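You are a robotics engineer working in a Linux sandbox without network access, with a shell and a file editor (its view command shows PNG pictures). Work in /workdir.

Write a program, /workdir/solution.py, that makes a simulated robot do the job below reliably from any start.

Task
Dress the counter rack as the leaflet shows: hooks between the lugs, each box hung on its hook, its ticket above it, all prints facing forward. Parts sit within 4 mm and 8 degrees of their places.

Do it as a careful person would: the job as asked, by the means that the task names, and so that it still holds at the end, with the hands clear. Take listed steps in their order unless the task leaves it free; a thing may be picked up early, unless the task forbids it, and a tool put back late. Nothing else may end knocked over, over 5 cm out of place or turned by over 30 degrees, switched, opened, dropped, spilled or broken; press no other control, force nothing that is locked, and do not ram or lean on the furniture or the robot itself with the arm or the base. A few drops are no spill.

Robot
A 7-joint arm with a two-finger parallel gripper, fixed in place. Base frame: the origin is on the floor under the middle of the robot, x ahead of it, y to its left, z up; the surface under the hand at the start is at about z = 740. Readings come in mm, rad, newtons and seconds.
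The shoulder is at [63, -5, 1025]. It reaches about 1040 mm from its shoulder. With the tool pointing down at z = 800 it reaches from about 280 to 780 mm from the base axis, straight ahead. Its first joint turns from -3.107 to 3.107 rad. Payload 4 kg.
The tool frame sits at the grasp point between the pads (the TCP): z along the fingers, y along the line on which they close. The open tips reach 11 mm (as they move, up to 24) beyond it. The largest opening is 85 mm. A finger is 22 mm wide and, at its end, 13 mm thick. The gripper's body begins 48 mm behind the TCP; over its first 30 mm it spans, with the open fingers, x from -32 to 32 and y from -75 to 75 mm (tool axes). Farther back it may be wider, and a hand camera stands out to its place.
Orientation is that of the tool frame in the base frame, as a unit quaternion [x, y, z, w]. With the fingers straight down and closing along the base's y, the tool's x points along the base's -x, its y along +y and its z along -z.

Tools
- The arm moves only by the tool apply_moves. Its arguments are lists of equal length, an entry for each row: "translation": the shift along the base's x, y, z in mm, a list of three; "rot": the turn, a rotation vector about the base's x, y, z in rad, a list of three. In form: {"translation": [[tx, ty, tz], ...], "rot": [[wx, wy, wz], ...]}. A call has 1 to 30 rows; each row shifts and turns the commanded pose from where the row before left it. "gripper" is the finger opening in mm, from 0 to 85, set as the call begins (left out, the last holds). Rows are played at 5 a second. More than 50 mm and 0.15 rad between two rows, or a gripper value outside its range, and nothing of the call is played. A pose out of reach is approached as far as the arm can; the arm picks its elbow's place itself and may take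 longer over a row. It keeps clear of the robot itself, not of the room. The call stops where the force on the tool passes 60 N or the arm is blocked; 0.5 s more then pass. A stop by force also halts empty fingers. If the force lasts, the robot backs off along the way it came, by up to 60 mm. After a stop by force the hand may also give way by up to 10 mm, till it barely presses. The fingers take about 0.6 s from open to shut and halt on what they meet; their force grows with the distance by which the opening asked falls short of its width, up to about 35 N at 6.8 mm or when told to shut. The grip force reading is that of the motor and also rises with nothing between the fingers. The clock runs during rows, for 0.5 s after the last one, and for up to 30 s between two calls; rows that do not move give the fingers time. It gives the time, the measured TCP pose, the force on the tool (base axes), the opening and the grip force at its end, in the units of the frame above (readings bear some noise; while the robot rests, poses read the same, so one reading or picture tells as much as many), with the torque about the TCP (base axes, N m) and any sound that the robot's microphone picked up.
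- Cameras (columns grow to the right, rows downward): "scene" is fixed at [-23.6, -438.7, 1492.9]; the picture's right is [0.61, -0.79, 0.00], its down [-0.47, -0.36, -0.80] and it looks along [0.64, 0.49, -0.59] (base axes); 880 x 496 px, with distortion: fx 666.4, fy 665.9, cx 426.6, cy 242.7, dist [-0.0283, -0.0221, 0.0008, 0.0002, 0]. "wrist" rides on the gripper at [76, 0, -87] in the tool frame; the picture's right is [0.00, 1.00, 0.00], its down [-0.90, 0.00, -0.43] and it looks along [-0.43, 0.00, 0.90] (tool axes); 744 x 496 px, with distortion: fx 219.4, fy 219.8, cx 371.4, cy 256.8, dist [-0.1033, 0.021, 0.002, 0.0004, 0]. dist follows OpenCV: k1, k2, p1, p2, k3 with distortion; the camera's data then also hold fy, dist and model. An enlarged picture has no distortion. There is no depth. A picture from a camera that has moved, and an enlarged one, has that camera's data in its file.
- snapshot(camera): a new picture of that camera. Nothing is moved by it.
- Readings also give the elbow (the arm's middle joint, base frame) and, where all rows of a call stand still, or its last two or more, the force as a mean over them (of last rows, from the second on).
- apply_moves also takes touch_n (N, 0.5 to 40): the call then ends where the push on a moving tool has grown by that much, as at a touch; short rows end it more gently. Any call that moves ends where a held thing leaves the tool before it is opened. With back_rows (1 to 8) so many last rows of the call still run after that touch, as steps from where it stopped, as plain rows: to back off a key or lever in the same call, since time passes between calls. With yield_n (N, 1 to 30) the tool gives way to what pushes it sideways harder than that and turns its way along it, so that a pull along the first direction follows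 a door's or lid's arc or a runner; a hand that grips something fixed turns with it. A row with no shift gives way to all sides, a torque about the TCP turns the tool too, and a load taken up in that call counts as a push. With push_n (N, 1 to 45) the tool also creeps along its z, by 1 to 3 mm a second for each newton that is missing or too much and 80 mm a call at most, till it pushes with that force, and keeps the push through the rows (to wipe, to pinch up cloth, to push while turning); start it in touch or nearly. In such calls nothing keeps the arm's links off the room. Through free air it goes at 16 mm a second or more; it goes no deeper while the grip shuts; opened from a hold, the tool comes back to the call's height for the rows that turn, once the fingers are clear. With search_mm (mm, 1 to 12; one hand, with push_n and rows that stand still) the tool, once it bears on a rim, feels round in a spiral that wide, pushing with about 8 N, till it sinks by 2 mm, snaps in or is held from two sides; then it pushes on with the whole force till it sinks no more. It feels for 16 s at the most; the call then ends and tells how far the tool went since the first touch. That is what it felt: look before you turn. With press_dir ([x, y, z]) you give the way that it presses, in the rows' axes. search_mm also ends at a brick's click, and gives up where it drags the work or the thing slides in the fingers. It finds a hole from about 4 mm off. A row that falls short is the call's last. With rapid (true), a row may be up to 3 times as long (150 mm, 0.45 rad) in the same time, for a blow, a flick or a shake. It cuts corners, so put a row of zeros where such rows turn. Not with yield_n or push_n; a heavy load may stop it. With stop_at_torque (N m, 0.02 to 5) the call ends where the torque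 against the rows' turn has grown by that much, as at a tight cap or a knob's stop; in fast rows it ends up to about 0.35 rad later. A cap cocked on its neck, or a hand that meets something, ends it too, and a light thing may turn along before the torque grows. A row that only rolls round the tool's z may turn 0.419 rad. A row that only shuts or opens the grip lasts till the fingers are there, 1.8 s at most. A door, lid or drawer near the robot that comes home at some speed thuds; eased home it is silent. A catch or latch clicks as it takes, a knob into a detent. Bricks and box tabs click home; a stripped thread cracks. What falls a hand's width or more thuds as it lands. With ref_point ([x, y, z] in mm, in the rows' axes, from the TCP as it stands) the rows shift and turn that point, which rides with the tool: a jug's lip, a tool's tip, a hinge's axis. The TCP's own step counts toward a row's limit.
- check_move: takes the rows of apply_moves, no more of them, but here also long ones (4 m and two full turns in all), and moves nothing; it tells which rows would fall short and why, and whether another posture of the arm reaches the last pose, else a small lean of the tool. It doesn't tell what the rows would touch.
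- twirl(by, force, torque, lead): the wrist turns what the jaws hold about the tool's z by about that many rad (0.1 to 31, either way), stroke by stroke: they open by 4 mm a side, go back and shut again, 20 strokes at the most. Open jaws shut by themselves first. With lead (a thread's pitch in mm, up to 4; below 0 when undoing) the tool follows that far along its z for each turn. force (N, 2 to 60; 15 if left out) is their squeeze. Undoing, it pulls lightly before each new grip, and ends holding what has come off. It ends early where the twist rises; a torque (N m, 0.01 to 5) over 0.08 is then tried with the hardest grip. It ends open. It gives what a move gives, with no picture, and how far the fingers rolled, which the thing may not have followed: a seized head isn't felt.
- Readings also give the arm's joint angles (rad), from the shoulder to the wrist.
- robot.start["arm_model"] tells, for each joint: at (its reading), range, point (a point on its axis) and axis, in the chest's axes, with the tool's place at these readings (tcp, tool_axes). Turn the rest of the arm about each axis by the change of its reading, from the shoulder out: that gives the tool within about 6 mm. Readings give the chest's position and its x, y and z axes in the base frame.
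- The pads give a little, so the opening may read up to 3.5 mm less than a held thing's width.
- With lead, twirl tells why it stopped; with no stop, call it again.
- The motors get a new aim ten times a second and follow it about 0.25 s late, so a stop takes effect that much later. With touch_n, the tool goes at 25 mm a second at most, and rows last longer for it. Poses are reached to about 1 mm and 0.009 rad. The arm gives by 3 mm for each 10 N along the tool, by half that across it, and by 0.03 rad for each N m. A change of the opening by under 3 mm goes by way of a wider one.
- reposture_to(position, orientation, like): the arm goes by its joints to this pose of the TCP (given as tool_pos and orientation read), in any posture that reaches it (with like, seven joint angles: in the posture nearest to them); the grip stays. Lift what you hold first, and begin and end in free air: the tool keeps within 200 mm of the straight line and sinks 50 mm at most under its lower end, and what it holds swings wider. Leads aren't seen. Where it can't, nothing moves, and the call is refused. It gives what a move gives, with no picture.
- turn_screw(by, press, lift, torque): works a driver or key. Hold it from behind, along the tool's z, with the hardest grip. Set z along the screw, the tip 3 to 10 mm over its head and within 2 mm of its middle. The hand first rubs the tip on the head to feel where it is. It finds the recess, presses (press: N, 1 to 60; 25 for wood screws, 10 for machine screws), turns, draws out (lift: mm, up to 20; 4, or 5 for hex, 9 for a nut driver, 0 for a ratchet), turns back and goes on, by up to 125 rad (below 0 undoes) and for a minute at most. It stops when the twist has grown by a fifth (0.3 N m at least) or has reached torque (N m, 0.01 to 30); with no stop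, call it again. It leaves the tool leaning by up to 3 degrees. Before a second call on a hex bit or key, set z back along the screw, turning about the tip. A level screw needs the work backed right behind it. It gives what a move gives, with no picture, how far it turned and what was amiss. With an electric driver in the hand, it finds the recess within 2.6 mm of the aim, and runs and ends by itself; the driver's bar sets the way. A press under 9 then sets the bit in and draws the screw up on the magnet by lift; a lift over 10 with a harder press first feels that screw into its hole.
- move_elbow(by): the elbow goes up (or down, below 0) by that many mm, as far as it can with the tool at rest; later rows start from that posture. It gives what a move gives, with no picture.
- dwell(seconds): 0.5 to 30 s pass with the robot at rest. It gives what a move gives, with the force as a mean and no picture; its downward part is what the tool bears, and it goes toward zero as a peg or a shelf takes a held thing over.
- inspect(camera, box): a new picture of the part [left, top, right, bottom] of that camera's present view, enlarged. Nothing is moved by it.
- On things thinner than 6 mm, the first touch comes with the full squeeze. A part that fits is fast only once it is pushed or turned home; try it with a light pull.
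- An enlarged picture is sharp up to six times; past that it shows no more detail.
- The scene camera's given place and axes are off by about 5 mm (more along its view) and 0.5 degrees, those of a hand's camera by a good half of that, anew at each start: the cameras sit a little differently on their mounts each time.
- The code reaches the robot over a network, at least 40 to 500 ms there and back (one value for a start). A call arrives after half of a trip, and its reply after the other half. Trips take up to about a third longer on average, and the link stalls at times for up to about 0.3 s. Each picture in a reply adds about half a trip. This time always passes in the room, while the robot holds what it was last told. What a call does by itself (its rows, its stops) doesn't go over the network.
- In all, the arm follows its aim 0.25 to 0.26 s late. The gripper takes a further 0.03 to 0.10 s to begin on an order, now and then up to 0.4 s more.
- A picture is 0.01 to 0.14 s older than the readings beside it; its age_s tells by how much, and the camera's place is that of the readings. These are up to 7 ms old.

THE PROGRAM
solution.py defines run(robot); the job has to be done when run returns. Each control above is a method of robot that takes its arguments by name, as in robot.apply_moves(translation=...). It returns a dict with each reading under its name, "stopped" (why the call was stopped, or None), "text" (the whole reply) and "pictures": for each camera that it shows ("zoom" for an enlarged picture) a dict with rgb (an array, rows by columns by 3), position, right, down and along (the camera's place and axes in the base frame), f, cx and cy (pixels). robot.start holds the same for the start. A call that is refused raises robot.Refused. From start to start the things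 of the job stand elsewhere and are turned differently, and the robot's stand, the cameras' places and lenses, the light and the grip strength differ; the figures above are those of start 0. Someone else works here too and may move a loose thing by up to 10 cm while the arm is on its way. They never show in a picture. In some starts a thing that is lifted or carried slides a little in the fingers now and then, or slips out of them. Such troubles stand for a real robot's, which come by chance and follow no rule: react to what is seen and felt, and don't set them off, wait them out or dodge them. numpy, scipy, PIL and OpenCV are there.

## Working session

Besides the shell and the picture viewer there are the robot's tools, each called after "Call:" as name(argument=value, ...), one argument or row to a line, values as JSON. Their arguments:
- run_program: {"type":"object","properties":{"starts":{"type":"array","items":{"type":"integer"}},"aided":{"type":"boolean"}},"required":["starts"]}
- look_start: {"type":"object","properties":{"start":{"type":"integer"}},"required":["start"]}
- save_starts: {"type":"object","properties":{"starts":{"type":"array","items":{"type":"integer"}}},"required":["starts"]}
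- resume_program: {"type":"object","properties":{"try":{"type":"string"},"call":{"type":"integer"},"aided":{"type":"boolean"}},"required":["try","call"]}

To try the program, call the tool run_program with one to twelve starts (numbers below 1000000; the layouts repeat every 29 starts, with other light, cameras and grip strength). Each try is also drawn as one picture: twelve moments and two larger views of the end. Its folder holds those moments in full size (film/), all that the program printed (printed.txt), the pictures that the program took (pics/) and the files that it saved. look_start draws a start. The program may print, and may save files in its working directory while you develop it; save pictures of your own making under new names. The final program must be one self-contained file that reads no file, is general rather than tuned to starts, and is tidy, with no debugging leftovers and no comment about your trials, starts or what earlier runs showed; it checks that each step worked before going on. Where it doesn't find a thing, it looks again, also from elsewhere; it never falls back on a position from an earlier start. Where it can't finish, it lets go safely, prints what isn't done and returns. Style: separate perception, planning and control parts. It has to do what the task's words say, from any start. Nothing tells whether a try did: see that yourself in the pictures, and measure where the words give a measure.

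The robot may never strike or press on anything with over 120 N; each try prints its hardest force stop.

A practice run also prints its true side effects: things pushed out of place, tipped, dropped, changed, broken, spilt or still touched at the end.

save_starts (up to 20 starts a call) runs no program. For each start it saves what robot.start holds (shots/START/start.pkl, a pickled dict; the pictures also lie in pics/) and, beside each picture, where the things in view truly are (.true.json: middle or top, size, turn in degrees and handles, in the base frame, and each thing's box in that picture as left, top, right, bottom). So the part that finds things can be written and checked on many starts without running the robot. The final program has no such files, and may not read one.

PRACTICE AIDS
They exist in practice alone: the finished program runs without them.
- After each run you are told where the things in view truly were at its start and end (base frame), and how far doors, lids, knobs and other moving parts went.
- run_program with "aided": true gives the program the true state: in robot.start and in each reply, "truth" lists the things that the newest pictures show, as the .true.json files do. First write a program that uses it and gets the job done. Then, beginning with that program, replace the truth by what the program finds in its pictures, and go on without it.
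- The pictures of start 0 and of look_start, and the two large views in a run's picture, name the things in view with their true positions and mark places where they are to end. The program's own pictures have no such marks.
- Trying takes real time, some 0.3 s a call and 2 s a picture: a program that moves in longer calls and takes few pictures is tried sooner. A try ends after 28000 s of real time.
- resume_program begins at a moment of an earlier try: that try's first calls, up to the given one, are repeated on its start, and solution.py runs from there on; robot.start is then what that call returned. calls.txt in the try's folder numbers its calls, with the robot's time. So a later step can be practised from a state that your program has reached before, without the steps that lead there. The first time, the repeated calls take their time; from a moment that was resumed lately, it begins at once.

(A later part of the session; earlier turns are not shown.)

```bash
cd /workdir && cat src/l_plan.py src/m_control.py
```

```text
# ======================================================================================
# Planning: grips, routes and viewpoints
# ======================================================================================

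STAND_OFF = 70.0            # the open hand comes and goes along its own axis by this much
CRUISE = 125.0              # loose things reach no higher above the table
OPENINGS = (16.0, 8.0)      # the fingers open by the first of these for which there is room

# Poses of the tool in a thing's frame that are all turned alike, each with what speaks against it.
Grips = namedtuple("Grips", "tools width costs")
# One move of a part: the grip (the tool in its frame) and, unless it goes onto the rack, its way to a rest.
Transfer = namedtuple("Transfer", "tool width rest")


class Trouble(Exception):
    """A step could not be planned, or did not go as planned."""


class Refusal(Trouble):
    """The robot did not take a call."""


def hand_room(gap, tools, obstacles):
    """How much room the hand has at these poses; all of it but the fingers is to keep a margin."""
    blocks = hand_blocks(round(gap))
    return clearance(blocks[:4] + placed(blocks[4:], np.eye(4), grow=3.0), tools, obstacles, far=10.0)


def approach_room(gap, tools, obstacles):
    """How much room the open hand has on its way to each of these poses."""
    ways = tools[:, None] @ nudge(grid([0], [0], np.linspace(0, -STAND_OFF, 4), [0], [0], [0]))
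    return hand_room(gap, ways.reshape(-1, 4, 4), obstacles).reshape(-1, 4).min(axis=1)


def grips_across(shape, held, axis, point, bites, asides, favourite, cost=0.0):
    """Grips that close on a block along the thing's x or y axis, from all around that axis.  The finger tips
    reach beyond the point by the bites.  Wide contact is best, and a lean near the favourite one."""
    width, flat = 2 * held.half[axis], [1 - axis, 2]
    outline = held.corners()[Block.SIGNS[:, axis] > 0][[0, 1, 3, 2]][:, flat].astype(np.float32)
    pad = np.array([(-11, 0, 0), (11, 0, 0), (11, 0, -36), (-11, 0, -36)]) + tip_reach(width) * UP
    shifts = grid(asides, [0], np.subtract(bites, tip_reach(width)), [0], [0], [0])
    for lean, side in itertools.product(np.arange(-15, 17) * np.pi / 16, (1, -1)):
        tools = pose(point, tool_turn((1 - axis) * np.pi / 2 + (side < 0) * np.pi, side * lean)) @ nudge(shifts)
        areas = np.array([cv2.intersectConvexConvex(outline, p[:, flat].astype(np.float32))[0]
                          for p in apply(tools, pad)])
        good = (areas > 0.04 * held.half[flat].prod() * 4 ** (held.half.min() > 2)) & (areas > 3)
        good &= approach_room(width + OPENINGS[1], tools, shape.blocks) > 2
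        good &= clearance(hand_blocks(round(width))[4:], tools, shape.blocks) > 2
        if good.any():
            costs = cost + 0.5 * abs(lean - favourite) + 0.5 * np.log(600 / areas[good]) + 0.02 * np.abs(shifts[good, 0])
            yield Grips(tools[good], width, costs + 0.25 * (side * lean < 0))


@functools.lru_cache(maxsize=None)
def grips_on(kind, shape):
    first, lean = shape.blocks[0], np.pi / 8
    if kind == "hook":
        clip = Block((-HEAD_WIDTH / 2, -HEAD_DEPTH / 2, -18), (HEAD_WIDTH / 2, HEAD_DEPTH / 2, HEAD_TOP))
        return [*grips_across(shape, clip, 1, (0, 0, 0), np.arange(-2, 15, 2), (-5, 0, 5), 0.0),
                *grips_across(shape, first, 0, shape.middle, np.arange(-4, 9), (-9, -6, -3, 0, 3, 6, 9), lean, 0.3)]
    if kind == "box":
        return [*grips_across(shape, first, 0, (0, 0, -22), np.arange(-4, 11, 2), (-4, 0, 4), lean),
                *grips_across(shape, first, 1, (0, 0, -25), np.arange(-4, 11, 4), (0,), 0.0, 0.5)]
    return list(grips_across(shape, first, 0, (0, 0, 20), np.arange(-12, 11.5, 0.5), (-6, 0, 6), lean))


class Planner:
    def __init__(self, kinematics, scene):
        self.kinematics, self.scene = kinematics, scene

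    def efforts(self, grips, places, obstacles):
        """For each of these grips, how hard it is to hold a thing through the places, with the open hand
        coming or going at the last one; infinite where that cannot be done."""
        out, usual = np.full(len(grips.tools), np.inf), grips.tools[grips.costs.argmin()]
        tools = [places[0] @ usual, places[-1] @ usual]
        strain = self.kinematics.posture(tools + [tools[1] @ pose(STAND_OFF * DOWN)])[0]
        if np.isfinite(strain) and tools[1][2, 2] < 0.25:
            held = np.array(places)[:, None] @ grips.tools
            room = hand_room(grips.width, held.reshape(-1, 4, 4), obstacles).reshape(len(places), -1).min(axis=0)
            for extra, opening in enumerate(OPENINGS):
                untried = np.flatnonzero((room > 0.25) & np.isinf(out))
                if len(untried):
                    free = untried[approach_room(grips.width + opening, held[-1, untried], obstacles) > 1.0]
                    out[free] = strain + 0.4 * extra + 0.05 * np.maximum(2 - room[free], 0)
        return out

    def usable(self, families, places, obstacles):
        """The grips that serve at these places, with the effort there added to their costs."""
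        for grips in families:
            costs = grips.costs + self.efforts(grips, places, obstacles)
            if np.isfinite(costs).any():
                yield Grips(grips.tools[np.isfinite(costs)], grips.width, costs[np.isfinite(costs)])

    def opening(self, width, tool, obstacles):
        room = [approach_room(width + opening, tool[None], obstacles)[0] for opening in OPENINGS]
        return width + (OPENINGS[0] if room[0] > min(1.0, room[1] - 0.1) else OPENINGS[1])

    def free_spots(self, part, count=3):
        """Points on the table, far from everything else and handy for the arm."""
        scene = self.scene
        points = apply(scene.table, grid(np.arange(-380, 310, 20), np.arange(-200, 1, 20), [0]))
        post = [Block((-1, -1, 2), (1, 1, 60))]
        room = clearance(post, nudge(np.hstack([points, 0 * points])), scene.blocks(part), far=140.0)
        reach = np.linalg.norm((points - self.kinematics.shoulder)[:, :2], axis=1)
        worth, spots = room - 0.25 * np.abs(reach - 480), []
        for _ in range(count):
            spots.append(points[worth.argmax()])
            worth[np.linalg.norm(points - spots[-1], axis=1) < 90] = -np.inf
        return spots

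    def rests(self, part, rests):
        """Ways down to these rests, in free spots and turned all around."""
        others = self.scene.blocks(part)
        for spot, rest, turn in itertools.product(self.free_spots(part), rests, np.arange(8) * np.pi / 4):
            place = pose(spot, turn * UP) @ rest
            if clearance(part.shape.blocks, place[None], others)[0] > 15:
                yield [shifted(place, 15 * UP), place]

    def can_leave(self, part, place, tool, width):
        load = hand_blocks(round(width)) + placed(part.shape.blocks, inverse(tool))
        return bool(self.escapes(place @ tool, load, self.scene.obstacles(part)))

    def best_grip(self, part, families, *hovers):
        """The cheapest of these grips with which the part gets into free air from each of these places."""
        for grips in sorted(families, key=lambda grips: grips.costs.min()):
            tool = grips.tools[grips.costs.argmin()]
            if all(self.can_leave(part, hover, tool, grips.width) for hover in hovers):
                return grips.costs.min(), tool, grips.width
        return np.inf, None, None

    def transfer(self, part):
        """The next move of a part: onto the rack, or else to a rest from which it can go there; None if no
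        grip takes it.  A ticket's rests lean back, so that it falls over with its print up."""
        obstacles, way_out, way_in = self.scene.obstacles(part), self.scene.way_out(part), self.scene.way_in(part)
        families = grips_on(part.kind, part.shape)
        picks = list(self.usable(families, way_out, obstacles))
        cost, tool, width = self.best_grip(part, self.usable(picks, way_in, obstacles), way_out[0], way_in[0])
        if cost < 4:
            return Transfer(tool, width, None)
        best, puts = (cost, Transfer(tool, width, None)), list(self.usable(families, way_in, obstacles))
        for way in self.rests(part, part.halfway):
            cost, tool, width = self.best_grip(part, self.usable(picks, way, obstacles), way_out[0], way[0])
            if part.kind == "ticket":
                cost += 3.0
            elif cost < best[0]:
                cost += min((grips.costs.min() for grips in self.usable(puts, way, obstacles)), default=5.0)
            if cost + 1 < best[0]:
                best = (cost + 1, Transfer(tool, width, way))
        return best[1] if np.isfinite(best[0]) else None

    def put_down(self, part, tool, width):
        """A way to set a held part down in a free spot."""
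        grips, obstacles = Grips(tool[None], width, np.zeros(1)), self.scene.obstacles(part)
        ways = list(self.rests(part, part.halfway + part.fallen))
        efforts = [self.efforts(grips, [way[0], shifted(way[1], 2 * UP)], obstacles)[0] - (way[1] @ tool)[2, 2] ** 2
                   for way in ways]
        if not np.isfinite(efforts).any():
            raise Trouble(f"there is no room to set the {part.name} down")
        return ways[int(np.argmin(efforts))]

    def free_air(self, obstacles):
        return obstacles + [Block((-2000, -2000, 0), (2000, 2000, TABLE_Z + CRUISE))]

    def escapes(self, tool, load, obstacles, margin=20.0):
        """Short straight ways from a pose into free air, as lists of poses, shortest first."""
        home = unit((self.kinematics.shoulder - tool[:3, 3]) * (1, 1, 0))
        asides = [0 * UP, -50 * tool[:3, 2], *(110 * pose(turn=a * UP)[:3, :3] @ home for a in (0, 0.8, -0.8))]
        least, found = min(clearance(load, tool[None], obstacles)[0] - 0.5, 6.0), []
        for aside, slope in itertools.product(asides, (0.0, 0.6)):
            corner = shifted(tool, aside)
            if clearance(load, between([tool, corner]), obstacles).min() < least:
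                continue
            tops = np.array([shifted(corner, height * (UP + slope * home)) for height in np.arange(0, 271, 15.0)])
            passable = np.minimum.accumulate(clearance(load, tops, obstacles)) >= least
            free = np.flatnonzero(passable & (clearance(load, tops, self.free_air(obstacles)) > margin))
            for index in free[:7:3]:
                way = [tool] + [corner] * bool(aside.any()) + [tops[index]] * bool(index)
                if np.isfinite(self.kinematics.posture(way)[0]) or len(way) == 1:
                    found.append((1.5 * np.linalg.norm(aside) + 15 * index * (1 + slope), way))
            if len(found) >= 6:
                break
        return sorted(found, key=lambda item: item[0])

    def route(self, tool, joints, goals, load, obstacles):
        """How the hand and its load get to the first of the goals, in a posture that lets the others follow:
        the poses of a straight way out, the joint angles to swing to, and the poses of a straight way in."""
        kinematics, free_air, arrivals = self.kinematics, self.free_air(obstacles), []
        for length, way in self.escapes(goals[0], load, obstacles):
            strain, postures = kinematics.posture(way[::-1] + list(goals[1:]))
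            if np.isfinite(strain):
                arrivals.append((length + 100 * strain, postures[0], way[::-1][1:]))
        pairs = itertools.product(self.escapes(tool, load, obstacles), arrivals)
        for (_, way_out), (_, end, way_in) in sorted(pairs, key=lambda pair: pair[0][0] + pair[1][0]):
            before, after = kinematics.joints(np.array([tool, way_out[-1]]), joints[2])
            line = np.linspace(joints + wrap(after - before), end, 40)
            if clearance(load, kinematics.tools(line), free_air).min() > 15:
                return way_out[1:], end, way_in
        raise Trouble("no free route")

    def viewpoint(self, points, camera, load, heading, slant, distance, subject=None):
        """A pose of the tool from which its camera sees these points, from about this way and distance."""
        middle, obstacles = np.mean(points, axis=0), self.free_air(self.scene.obstacles())
        blockers, best = self.scene.blocks(subject), (np.inf, None)
        wishes = grid((0, 0.35, -0.35, 0.8, -0.8, 1.4, -1.4, 2.2, -2.2), (0, 0.2, -0.2, 0.4), (0, 60, -50, 130))
        wishes = sorted((0.8 * abs(a) + 1.5 * abs(b) + 0.003 * abs(c), a, b, c) for a, b, c in wishes)
        for cost, turned, lower, farther in wishes:
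            if cost >= best[0]:
                break
            turn = tool_turn(heading + turned, slant + lower + 0.15)
            eye = middle - (distance + farther) * tool_turn(heading + turned, slant + lower)[:, 2]
            tool = pose(eye - turn @ camera[:3, 3], turn)
            cost += self.kinematics.posture([tool])[0]
            if cost < best[0] and clearance(hand_blocks(85) + load, tool[None], obstacles)[0] > 30:
                if subject is not None and blockers:
                    cost += 3 * np.any([block.hides(eye, points) for block in blockers], axis=0).mean()
                best = min(best, (cost, tool), key=lambda item: item[0])
        if best[1] is None:
            raise Trouble("no viewpoint within reach")
        return best[1]


# ======================================================================================
# Control: moving the arm and taking pictures
# ======================================================================================

class Arm:
    """The robot's calls in terms of poses.  While `width` is set, a thing that wide is in the fingers,
    and `load` lists its blocks in the tool frame."""

    def __init__(self, robot):
        self.robot, self.width, self.load = robot, None, []
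        self.kinematics = Kinematics(robot.start)
        self._read(robot.start)
        self.lens = View(robot.start["pictures"]["wrist"])
        self.mounts = [inverse(self.tool) @ self.lens.given]
        self.correction, self.grey = np.eye(4), None

    def _read(self, reply):
        self.tool = pose(reply["tool_pos"], Rotation.from_quat(reply["orientation"]).as_matrix())
        self.joints, self.gap, self.stopped = np.array(reply["joint angles"]), reply["finger_gap"], reply["stopped"]
        self.reply = reply  # DEV
        if self.width and self.gap < self.width - 5:
            self.width, self.load = None, []
            note("LOST", self, self.tool, "")  # DEV
            raise Trouble("a part slipped from the fingers")

    def _call(self, control, **arguments):
        try:
            self._read(getattr(self.robot, control)(**arguments))
        except self.robot.Refused as refusal:
            raise Refusal(f"{control} was refused: {refusal}") from refusal

    def _rows(self, shifts, turns, **options):
        self._call("apply_moves", translation=np.array(shifts).tolist(), rot=np.array(turns).tolist(), **options)

    def move(self, *goals, speed=150.0, **options):
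        """Go through these poses on straight lines; true if the way was not cut short."""
        shifts, turns = [], []
        for start, goal in zip((self.tool,) + goals, goals):
            shift, turn = goal[:3, 3] - start[:3, 3], turn_between(start, goal)
            rows = 1 + int(max(np.linalg.norm(shift) * 5 / speed, np.linalg.norm(turn) / 0.13))
            shifts += [shift / rows] * rows
            turns += [turn / rows] * rows
        for i in range(0, len(shifts), 30):
            self._rows(shifts[i:i + 30], turns[i:i + 30], **options)
            note("move", self, goals[-1], options)  # DEV
            if self.stopped:
                return False
        return not goals or apart(self.tool, goals[-1])[0] < 8

    def go(self, *goals, speed=150.0):
        if not self.move(*goals, speed=speed):
            raise Trouble(f"a move was cut short: {self.stopped}")

    def feel(self, *goals, speed=20.0, force=4.0):
        """Go through these poses gently; true if nothing was touched on the way."""
        return self.move(*goals, speed=speed, touch_n=force)

    def settle(self, goal, within=0.5):
        """Take out what is left of the distance to a goal in free air."""
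        for _ in range(4):
            distance, angle = apart(self.tool, goal)
            if distance < within and angle < 0.006:
                break
            self.go(goal, speed=60.0)

    def grip(self, gap, **options):
        self.width, self.load = None, []
        self._rows(np.zeros((4, 3)), np.zeros((4, 3)), gripper=float(min(gap, 85.0)), **options)
        note("grip", self, self.tool, gap)  # DEV

    def swing(self, joints):
        """Go by the joints to this posture, in legs short enough to keep to the planned arc.
        Where a leg is refused, the tool follows the arc in straight pieces."""
        legs = int(np.ceil(np.max(np.abs(joints - self.joints) / (0.7, 0.5, 0.7, 0.7, 1.0, 1.0, 1.5)) - 0.01))
        for posture in np.linspace(self.joints, joints, legs + 1)[1:]:
            *arc, tool = self.kinematics.tools(np.linspace(self.joints, posture, 6)[1:])
            try:
                self._call("reposture_to", position=tool[:3, 3].tolist(), like=posture.tolist(),
                           orientation=Rotation.from_matrix(tool[:3, :3]).as_quat().tolist())
            except Refusal:
                log("  REFUSED", self.joints, posture)  # DEV
                self.go(*arc, tool)
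            note("swing", self, tool, f"{self.joints} off {np.abs(self.joints - posture).max():.2f}")  # DEV
            if self.stopped or apart(self.tool, tool)[0] > 15:
                raise Trouble(f"a swing was cut short: {self.stopped}")

    @property
    def mount(self):
        """The hand camera's reported pose in the tool frame, averaged over the pictures so far."""
        mounts = np.array(self.mounts)
        return pose(mounts[:, :3, 3].mean(axis=0), Rotation.from_matrix(mounts[:, :3, :3]).mean().as_matrix())

    def picture(self, points=None, margin=10.0):
        """A picture from the hand camera at rest: all of its view, or enlarged around these points."""
        self._call("dwell", seconds=0.5)
        if points is None:
            picture = self.robot.snapshot(camera="wrist")["pictures"]["wrist"]
        else:
            local, size = apply(inverse(self.tool @ self.mount @ self.correction), points), self.lens.size
            pixels, extra = self.lens.pixels(local), margin * self.lens.focal[0] / max(np.median(local[:, 2]), 50.0)
            half = size * np.clip(np.max((np.ptp(pixels, axis=0) / 2 + extra) / size), 1 / 12, 1 / 2)
            middle = np.clip((pixels.min(axis=0) + pixels.max(axis=0)) / 2, half, size - half)
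            box = [int(round(edge)) for edge in (*(middle - half), *(middle + half))]
            reply = self.robot.inspect(camera="wrist", box=box)
            picture = reply["pictures"]["zoom"]
            self.seen = reply.get("truth")  # DEV
        view = View(picture, self.correction, self.grey)
        self.mounts.append(inverse(self.tool) @ view.given)
        view.tool = view.given @ inverse(self.mount)
        view.hand = placed(hand_outline(self.gap), view.tool)
        keep_picture(view, picture, self)  # DEV
        return view


class Pilot:
    """Takes the hand, with what it holds, from place to place."""

    def __init__(self, arm, scene):
        self.arm, self.scene, self.planner = arm, scene, Planner(arm.kinematics, scene)

    def travel(self, goals, proceed=lambda: True):
        """Go to the first of these poses, in a posture from which the others can be followed.  Before it
        leaves free air the hand asks whether to proceed; true if it did."""
        arm = self.arm
        blocks = hand_blocks(round(arm.gap)) + arm.load
        way_out, joints, way_in = self.planner.route(arm.tool, arm.joints, goals, blocks, self.scene.obstacles())
        arm.go(*way_out)
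        arm.swing(joints)
        if not proceed():
            return False
        arm.go(*way_in, speed=100.0)
        return True

    def face(self, points, heading, slant, distance, subject=None):
        """Bring the hand camera to see these points from about this way and distance."""
        camera = self.arm.mount @ self.arm.correction
        self.travel([self.planner.viewpoint(points, camera, self.arm.load, heading, slant, distance, subject)])

    def look_here(self, points, margin=10.0):
        view = self.arm.picture(points, margin)
        view.hand += placed(self.arm.load, view.tool)
        return view

    def look(self, points, headings, slant, distance, subject=None, margin=10.0):
        """Pictures of these points, from as many of these headings as can be reached."""
        views = []
        for heading in headings:
            try:
                self.face(points, heading, slant, distance, subject)
            except Trouble as trouble:
                print(f"A view is left out: {trouble}")
                continue
            views.append(self.look_here(points, margin))
        return views
```

```bash
cd /workdir && cat src/a_geom.py src/b_shapes.py
```

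```text
"""Dress a counter rack: hooks between the lugs, a box on each hook and its ticket above it."""

import contextlib
import copy
import functools
import itertools
from collections import namedtuple

import cv2
import numpy as np
from scipy.optimize import least_squares
from scipy.spatial.transform import Rotation

# ======================================================================================
# Geometry.  A pose is a 4 x 4 matrix; lengths are in mm, angles in rad.
# ======================================================================================

RIGHT, BACK, UP = np.eye(3)
LEFT, FRONT, DOWN = -np.eye(3)


def pose(position=(0, 0, 0), turn=(0, 0, 0)):
    """The pose with this position and this rotation (a matrix or a rotation vector)."""
    turn = np.asarray(turn, float)
    out = np.eye(4)
    out[:3, :3] = turn if turn.ndim == 2 else cv2.Rodrigues(turn)[0]
    out[:3, 3] = position
    return out


def nudge(six):
    """The pose, or the stack of poses, for rows of a shift and a rotation vector."""
    six = np.array(six, float)
    out = np.tile(np.eye(4), six.shape[:-1] + (1, 1))
    out[..., :3, :3], out[..., :3, 3] = Rotation.from_rotvec(six[..., 3:6]).as_matrix(), six[..., :3]
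    return out


def inverse(p):
    return np.linalg.inv(p)


def apply(p, points):
    """Points moved by a pose, or by each of a stack of poses."""
    points = np.asarray(points, float)
    if p.ndim == 2:
        return points @ p[:3, :3].T + p[:3, 3]
    return points @ np.swapaxes(p[..., :3, :3], -1, -2) + p[..., None, :3, 3]


def shifted(p, by):
    return pose(by) @ p


def turn_between(a, b):
    """The rotation vector, in base axes, that turns pose a into pose b."""
    return Rotation.from_matrix(b[:3, :3] @ a[:3, :3].T).as_rotvec()


def apart(a, b):
    """Distance and angle between two poses."""
    return np.linalg.norm(a[:3, 3] - b[:3, 3]), np.linalg.norm(turn_between(a, b))


def between(poses, step=15.0):
    """Poses along the straight lines through these poses, about one step apart."""
    out = [poses[0]]
    for a, b in zip(poses, poses[1:]):
        shift, turn = b[:3, 3] - a[:3, 3], turn_between(a, b)
        count = 1 + int(max(np.linalg.norm(shift), 200 * np.linalg.norm(turn)) / step)
        out += [pose(a[:3, 3] + s * shift, pose(turn=s * turn)[:3, :3] @ a[:3, :3])
                for s in np.arange(1, count + 1) / count]
    return np.array(out)


def bearing(vector):
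    return np.arctan2(vector[1], vector[0])


def wrap(angle):
    return (angle + np.pi) % (2 * np.pi) - np.pi


def unit(v):
    return v / (np.linalg.norm(v, axis=-1, keepdims=True) + 1e-12)


def ramp(x, zero, one):
    return np.clip((x - zero) / (one - zero), 0, 1)


def grid(*axes):
    return np.array(list(itertools.product(*axes)), float)


class Block:
    """A cuboid, given by two corners in a frame."""

    SIGNS = grid((-1, 1), (-1, 1), (-1, 1))

    def __init__(self, low, high, frame=None):
        low, high = np.minimum(low, high), np.maximum(low, high)
        self.frame = pose((low + high) / 2) if frame is None else frame @ pose((low + high) / 2)
        self.half = (high - low) / 2

    def moved(self, by, grow=0.0):
        return Block(-self.half - grow, self.half + grow, by @ self.frame)

    def corners(self):
        return apply(self.frame, self.SIGNS * self.half)

    def entry(self, eye, ways, grow=0.0):
        """At what multiple of each way, from the eye, the block is entered; infinite where it is missed."""
        eye, ways = (eye - self.frame[:3, 3]) @ self.frame[:3, :3], ways @ self.frame[:3, :3]
        ways = np.where(np.abs(ways) < 1e-9, 1e-9, ways)
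        a, b = (-self.half - grow - eye) / ways, (self.half + grow - eye) / ways
        enter, leave = np.minimum(a, b).max(axis=-1), np.maximum(a, b).min(axis=-1)
        return np.where((enter < leave) & (enter > 0), enter, np.inf)

    def hides(self, eye, points):
        return self.entry(eye, points - eye, grow=-0.15) < 1


def placed(blocks, place, grow=0.0):
    return [block.moved(place, grow) for block in blocks]


def corners_of(blocks):
    return np.vstack([block.corners() for block in blocks])


def clearance(blocks, poses, obstacles, far=60.0):
    """For each of the poses, how far the blocks, moved by it, stay from the obstacles (at most `far`).
    The distance is the widest gap along any separating axis: never too large, below zero in overlap."""
    out = np.full(len(poses), far)
    if not obstacles:
        return out
    frames = poses[:, None] @ np.array([b.frame for b in blocks])
    halves = np.array([b.half for b in blocks])
    backs, reaches = inverse(np.array([o.frame for o in obstacles])), np.array([o.half for o in obstacles])
    middles = apply(backs, frames[..., :3, 3].reshape(-1, 3)).reshape(len(obstacles), *frames.shape[:2], 3)
    rough = (np.abs(middles) - reaches[:, None, None]).max(axis=-1) - np.linalg.norm(halves, axis=1)
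    o, p, b = np.nonzero(rough < far)
    turn, middle = backs[o, :3, :3] @ frames[p, b, :3, :3], middles[o, p, b]
    own, fixed = np.swapaxes(turn, 1, 2), np.broadcast_to(np.eye(3), turn.shape)
    crossed = np.cross(own[:, :, None], fixed[:, None]).reshape(-1, 9, 3)
    axes = np.concatenate([fixed, own, unit(crossed)], axis=1)
    gaps = (np.abs(axes @ middle[..., None]) - np.abs(axes) @ reaches[o, :, None]
            - np.abs(axes @ turn) @ halves[b, :, None])[..., 0]
    np.minimum.at(out, p, np.where(np.abs(axes).sum(axis=2) > 0.5, gaps, -np.inf).max(axis=1, initial=-np.inf))
    return out


# ======================================================================================
# The things.  In each one's frame x points to the right, y to the back and z up.
# ======================================================================================

TABLE_Z = 740.0
ORDER = ("red", "green", "blue")            # the leaflet's order, from left to right
MOST_OFF, MOST_TURNED = {"hook": 4.0, "box": 3.2, "ticket": 3.2}, np.radians(8)
PAD_SINKS = 0.35
PAINTS = ORDER + ("yellow", "wood", "white", "dark", "corner")

# Rack: origin on the table, under the middle of the bar.
BASE_TOP, BAR_TOP, LUG_TOP, PITCH = 8.2, 185.5, 191.0, 90.0
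LABEL = (-100.15, 100.15, -83.1, -52.8)
FREE_TABLE = (-440, 365, -290, 270)         # the part of the table around the rack: x from, to, y from, to
# Hook: origin in the middle of the head's underside, where it rests on a bar.
HEAD_WIDTH, HEAD_DEPTH, HEAD_TOP, PLATE, HOOK_HANGS = 26.0, 14.8, 17.0, 34.0, 56.0
PRONG_Z, PRONG_BEND, PRONG_TIP = -27.0, -59.0, np.array([0.0, -68.0, -22.6])
HOOK_DIP = 0.048                            # a box tips its hook forward by this much
# Box: origin in the middle of its top face, under the tab.
BOX_SIZES = {"red": (54.0, 18.0, 88.0), "green": (50.0, 22.0, 80.0), "blue": (52.0, 22.0, 62.0)}
TAB_TOP, HOLE_MIDDLE, HANGS_BELOW, HANGS_AHEAD = 26.0, 11.5, 17.0, 36.5
# Ticket: origin in the middle of the card's lower edge, above the tongue.
CARD_WIDTH, CARD_DEPTH, CARD_TOP, TONGUE_WIDTH, TONGUE, TICKET_STANDS = 54.0, 2.6, 36.0, 16.0, 14.0, 19.0

# A flat polygon on a thing.  It may have a paint (rectangles only) and its rim may show as edges.
Face = namedtuple("Face", "normal corners paint rimmed", defaults=(None, True))


def level(x0, x1, y0, y1, z, *look):
    return Face(UP, [(x0, y0, z), (x1, y0, z), (x1, y1, z), (x0, y1, z)], *look)


def upright(normal, x0, x1, y, z0, z1, *look):
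    return Face(normal, [(x0, y, z0), (x1, y, z0), (x1, y, z1), (x0, y, z1)], *look)


def faces_of(block, paint=None, **others):
    """A block's six faces, in one paint but for the sides that are named."""
    faces, names = [], ("left", "right", "front", "back", "bottom", "top")
    for name, (axis, sign) in zip(names, itertools.product(range(3), (-1, 1))):
        corners = block.corners()[Block.SIGNS[:, axis] == sign][[0, 1, 3, 2]]
        faces.append(Face(sign * block.frame[:3, axis], corners, others.get(name, paint)))
    return faces


class Shape:
    """What a thing looks like (points on its edges and on its paint) and what it fills (blocks)."""

    def __init__(self, faces, blocks, rods=(), spacing=1.5):
        self.blocks, self.middle = blocks, blocks[0].frame[:3, 3]
        lines, dabs = {}, []
        for face in faces:
            corners = np.array(face.corners, float)
            for a, b in zip(corners, np.roll(corners, -1, axis=0)) if face.rimmed else ():
                lines.setdefault((*sorted([tuple(a.round(2)), tuple(b.round(2))]), 0), []).append(face.normal)
            if face.paint:
                sides = corners[[1, 3]] - corners[0]
                lengths = np.linalg.norm(sides, axis=1)
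                counts = np.clip(np.rint(lengths / (5 * spacing)), 1, 8).astype(int)
                for point in corners[0] + grid(*[(np.arange(n) + 0.5) / n for n in counts]) @ sides:
                    dabs.append([*point, *face.normal, PAINTS.index(face.paint), lengths.prod() / counts.prod()])
        lines.update({(tuple(a), tuple(b), side * radius): [np.zeros(3)] for a, b, radius in rods for side in (-1, 1)})
        marks = []
        for (a, b, radius), normals in lines.items():
            way, length = unit(np.subtract(b, a)), np.linalg.norm(np.subtract(b, a))
            margin = min(1.0, length / 4)
            for along in np.linspace(margin, length - margin, int(np.clip(length / spacing, 2, 24))):
                marks.append([*(a + along * way), *way, *normals[0], *normals[-1], radius])
        self.marks, self.dabs = np.array(marks), np.array(dabs).reshape(-1, 8)

    def pinched(self, tool, width):
        """The shape as it shows between the pads of a tool at this pose: they sink in a little."""
        points = apply(inverse(tool), self.marks[:, :3])
        under = (np.abs(points[:, 0]) < 11) & (points[:, 2] < tip_reach(width))
        points[under, 1] = np.clip(points[under, 1], PAD_SINKS - width / 2, width / 2 - PAD_SINKS)
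        shape = copy.copy(self)
        shape.marks = np.hstack([apply(tool, points), self.marks[:, 3:]])
        return shape

    def _unhidden(self, eye, points):
        return ~np.any([block.hides(eye, points) for block in self.blocks], axis=0)

    def edges_seen(self, eye, stride=1):
        """Points on the edges that show from the eye (in the shape's frame), and the edges' directions."""
        points, ways, first, second, radius = np.split(self.marks[::stride], (3, 6, 9, 12), axis=1)
        toward = unit(eye - points)
        across = np.cross(ways, toward)
        facing = np.maximum((first * toward).sum(axis=1), (second * toward).sum(axis=1))
        seen = ((facing > 0.06) | (radius[:, 0] != 0)) & (np.linalg.norm(across, axis=1) > 0.25)
        points = points + radius * unit(across)
        seen &= self._unhidden(eye, points + np.abs(radius) * toward * 2)
        return points[seen], ways[seen]

    def paint_seen(self, eye):
        """Points on the paint that shows from the eye, their paints and the areas that they show."""
        points, normals, paints, areas = np.split(self.dabs, (3, 6, 7), axis=1)
        facing = (normals * unit(eye - points)).sum(axis=1)
        seen = (facing > 0.15) & self._unhidden(eye, points)
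        return points[seen], paints[seen, 0].astype(int), (areas[:, 0] * facing)[seen]


def rack_shape():
    base = Block((-154.5, -89.7, 0), (154.5, 44.7, BASE_TOP))
    bar = Block((-135, -3, BAR_TOP - 20), (135, 3, BAR_TOP))
    posts = [Block((x - 7.7, -7.7, BASE_TOP), (x + 7.7, 7.7, LUG_TOP - 0.3)) for x in (-143, 143)]
    lugs = [Block((x + 15 * s, -3, BAR_TOP), (x + 20 * s, 3, LUG_TOP)) for x in (-PITCH, 0, PITCH) for s in (-1, 1)]
    plate = [level(-154.5, 154.5, -89.7, 44.7, BASE_TOP), level(*LABEL, BASE_TOP, "yellow"),
             level(-100, 100, -48, -18, BASE_TOP, "dark", False)]
    plate += [level(106 * s, 150 * s, -85, -50, BASE_TOP, "dark", False) for s in (-1, 1)]
    frame = faces_of(bar)[2:] + [face for post in posts for face in faces_of(post)]
    frame += [level(x + 16 * s, x + 20 * s, -3, 3, LUG_TOP) for x in (-PITCH, 0, PITCH) for s in (-1, 1)]
    return Shape(plate + frame, [base, bar] + posts + lugs)


def hook_shape():
    w, d = HEAD_WIDTH / 2, HEAD_DEPTH / 2
    head = Block((-w, -d, 0), (w, d, HEAD_TOP))
    plates = [Block((-w, -d, -PLATE), (w, 4 - d, 0)), Block((-w, d - 4, -18), (w, d, 0))]
    faces = faces_of(head, "white", top=None, bottom=None) + [level(-9.55, 9.55, -2.2, 2.2, HEAD_TOP)]
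    faces += [level(-w, w, 3 * s, d * s, HEAD_TOP, "white", False) for s in (-1, 1)]
    faces += [face for plate in plates for face in faces_of(plate, "white")[:5]]
    bend = (0, PRONG_BEND, PRONG_Z)
    prong = Block((-1.4, PRONG_TIP[1] - 2, PRONG_Z - 1.4), (1.4, -d, PRONG_Z + 1.4))
    rods = [((0, -d - 2, PRONG_Z), bend, 2.0), (bend, PRONG_TIP, 2.0), (PRONG_TIP + LEFT, PRONG_TIP + RIGHT, 2.0)]
    return Shape(faces, [head] + plates + [prong], rods)


def box_shape(colour):
    width, depth, height = BOX_SIZES[colour]
    w, d, t = width / 2, depth / 2, 1.2
    body = Block((-w, -d, -height), (w, d, 0))
    rim = [(-18, 0), (18, 0), (18, 15), (14, TAB_TOP), (-14, TAB_TOP), (-18, 15)]
    hole = [(-7.5, 6), (7.5, 6), (7.5, 15), (0, 19.3), (-7.5, 15)]
    faces = faces_of(body, colour, front=None, back="white") + [level(-14, 14, -t, t, TAB_TOP)]
    faces.append(upright(FRONT, -w, w, -d, -0.4 * height, 0, colour, False))
    for normal in (FRONT, BACK):
        faces += [Face(normal, [(x, t * normal[1], z) for x, z in line]) for line in (rim, hole)]
        faces += [upright(normal, 9 * s, 17 * s, t * normal[1], 0, 20, "white", False) for s in (-1, 1)]
    tab = [Block((-18, -t, 0), (18, t, 6)), Block((-14, -t, 19.3), (14, t, TAB_TOP))]
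    tab += [Block((7.5 * s, -t, 6), (17 * s, t, 19)) for s in (-1, 1)]
    return Shape(faces, [body] + tab, spacing=2.0)


def ticket_shape(colour):
    w, d = CARD_WIDTH / 2, CARD_DEPTH / 2
    card = Block((-w, -d, 0), (w, d, CARD_TOP))
    tongue = Block((-TONGUE_WIDTH / 2, -d, -TONGUE), (TONGUE_WIDTH / 2, d, 0))
    faces = faces_of(card, colour, front=None) + faces_of(tongue, colour)[:5]
    faces += [upright(FRONT, -w, w, -d, 22, CARD_TOP, colour), upright(FRONT, -21, 21, -d, 3, 19, "yellow", False)]
    return Shape(faces, [card, tongue], spacing=1.5)


def holder_shape(*blocks):
    return Shape([face for block in blocks for face in faces_of(block, "wood")], list(blocks), spacing=4.0)


def resting(shape, down=DOWN, lift=0.0):
    """The shape's pose with this direction of it pointing down and its middle over the origin."""
    turn = Rotation.align_vectors([DOWN], [down])[0].as_matrix()
    middle = turn @ shape.middle
    return pose((-middle[0], -middle[1], lift - (corners_of(shape.blocks) @ turn[2]).min()), turn)


class Thing:
    """Something on the table.  Its paint gives it away; `laid_out` is its rest at the start, `fallen` are the
    rests in which it may lie, and `halfway` those in which it may be set down to be gripped anew."""

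    def __init__(self, kind, shape, paint, name=None, lift=0.0, fallen=(), halfway=()):
        self.kind, self.shape, self.paint, self.name = kind, shape, paint, name or kind
        self.laid_out = [resting(shape, lift=lift)]
        self.fallen, self.halfway = ([resting(shape, down) for down in downs] for downs in (fallen, halfway))
        self.place = self.last_seen = self.seat = None
        self.done, self.tries = False, 0

    def blocks(self):
        return [] if self.place is None else placed(self.shape.blocks, self.place)

    def middle(self):
        return apply(self.place, self.shape.middle)

    def lose(self):
        self.place, self.last_seen, self.done = None, self.last_seen if self.place is None else self.place, False


def a_hook(name):
    standing = (0, -0.1, -1)
    fallen = (BACK, (1, -0.1, 0), (-1, -0.1, 0), UP, (0, 0.82, -0.57), (0, -0.52, 0.85), standing)
    return Thing("hook", HOOK, "corner", name, HOOK_HANGS - PLATE, fallen, (standing, BACK))


def a_box(colour):
    return Thing("box", box_shape(colour), colour, f"{colour} box", 0.0, (BACK, FRONT, LEFT, RIGHT, DOWN), (DOWN, BACK))


def a_ticket(colour):
    leaning_back = ((0, 0.4, -1), (0, 0.4, 1))
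    return Thing("ticket", ticket_shape(colour), colour, f"{colour} ticket", TICKET_STANDS - TONGUE,
                 (BACK, FRONT), leaning_back)


def holders():
    rail = holder_shape(Block((-80, -50.3, 0), (80, 24.7, 10)), Block((-80, -3, 10), (80, 3, HOOK_HANGS)))
    slab = holder_shape(Block((-35, -55, 0), (35, 55, 18)))
    return [Thing("holder", rail, "wood", "hook holder"), Thing("holder", slab, "wood", "ticket holder")]


RACK, HOOK = rack_shape(), hook_shape()


def tip_reach(gap):
    """How far the finger tips reach beyond the TCP at this opening."""
    return 24.0 - 13.0 * (max(gap - 7, 0) / 78.0) ** 2.2


def finger_blocks(gap, link):
    """In the tool frame: the two finger tips, the two fingers, and their links, which are of this size."""
    g, tip = gap / 2, tip_reach(gap)
    parts = [(11, 0, 13, tip - 14, tip), (11, 0, 19, tip - 39, tip - 14), link]
    return [Block((-x, s * max(g + y0, 0), z0), (x, s * (g + y1), z1)) for x, y0, y1, z0, z1 in parts for s in (-1, 1)]


def hand_outline(gap):
    """The parts of the hand that stand in its camera's view."""
    return finger_blocks(gap + 0.6, (19.5, 1, 33, -75, tip_reach(gap) - 43)) + [Block((-26, -40, -90), (26, 40, -60))]


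@functools.lru_cache(maxsize=None)
def hand_blocks(gap):
    """The room that the hand takes: fingers and links, the body, the camera, and what lies behind."""
    wide = max(gap / 2 + 33, 64)
    return finger_blocks(gap, (19.5, -3, 33, -48, tip_reach(gap) - 39)) + [
        Block((-32, -wide, -90), (32, wide, -48)), Block((40, -23, -125), (100, 23, -76)),
        Block((-46, -46, -360), (46, 46, -90)), Block((40, -48, -185), (85, 48, -125)),
        Block((-60, -16, -145), (-38, 16, -90))]
```

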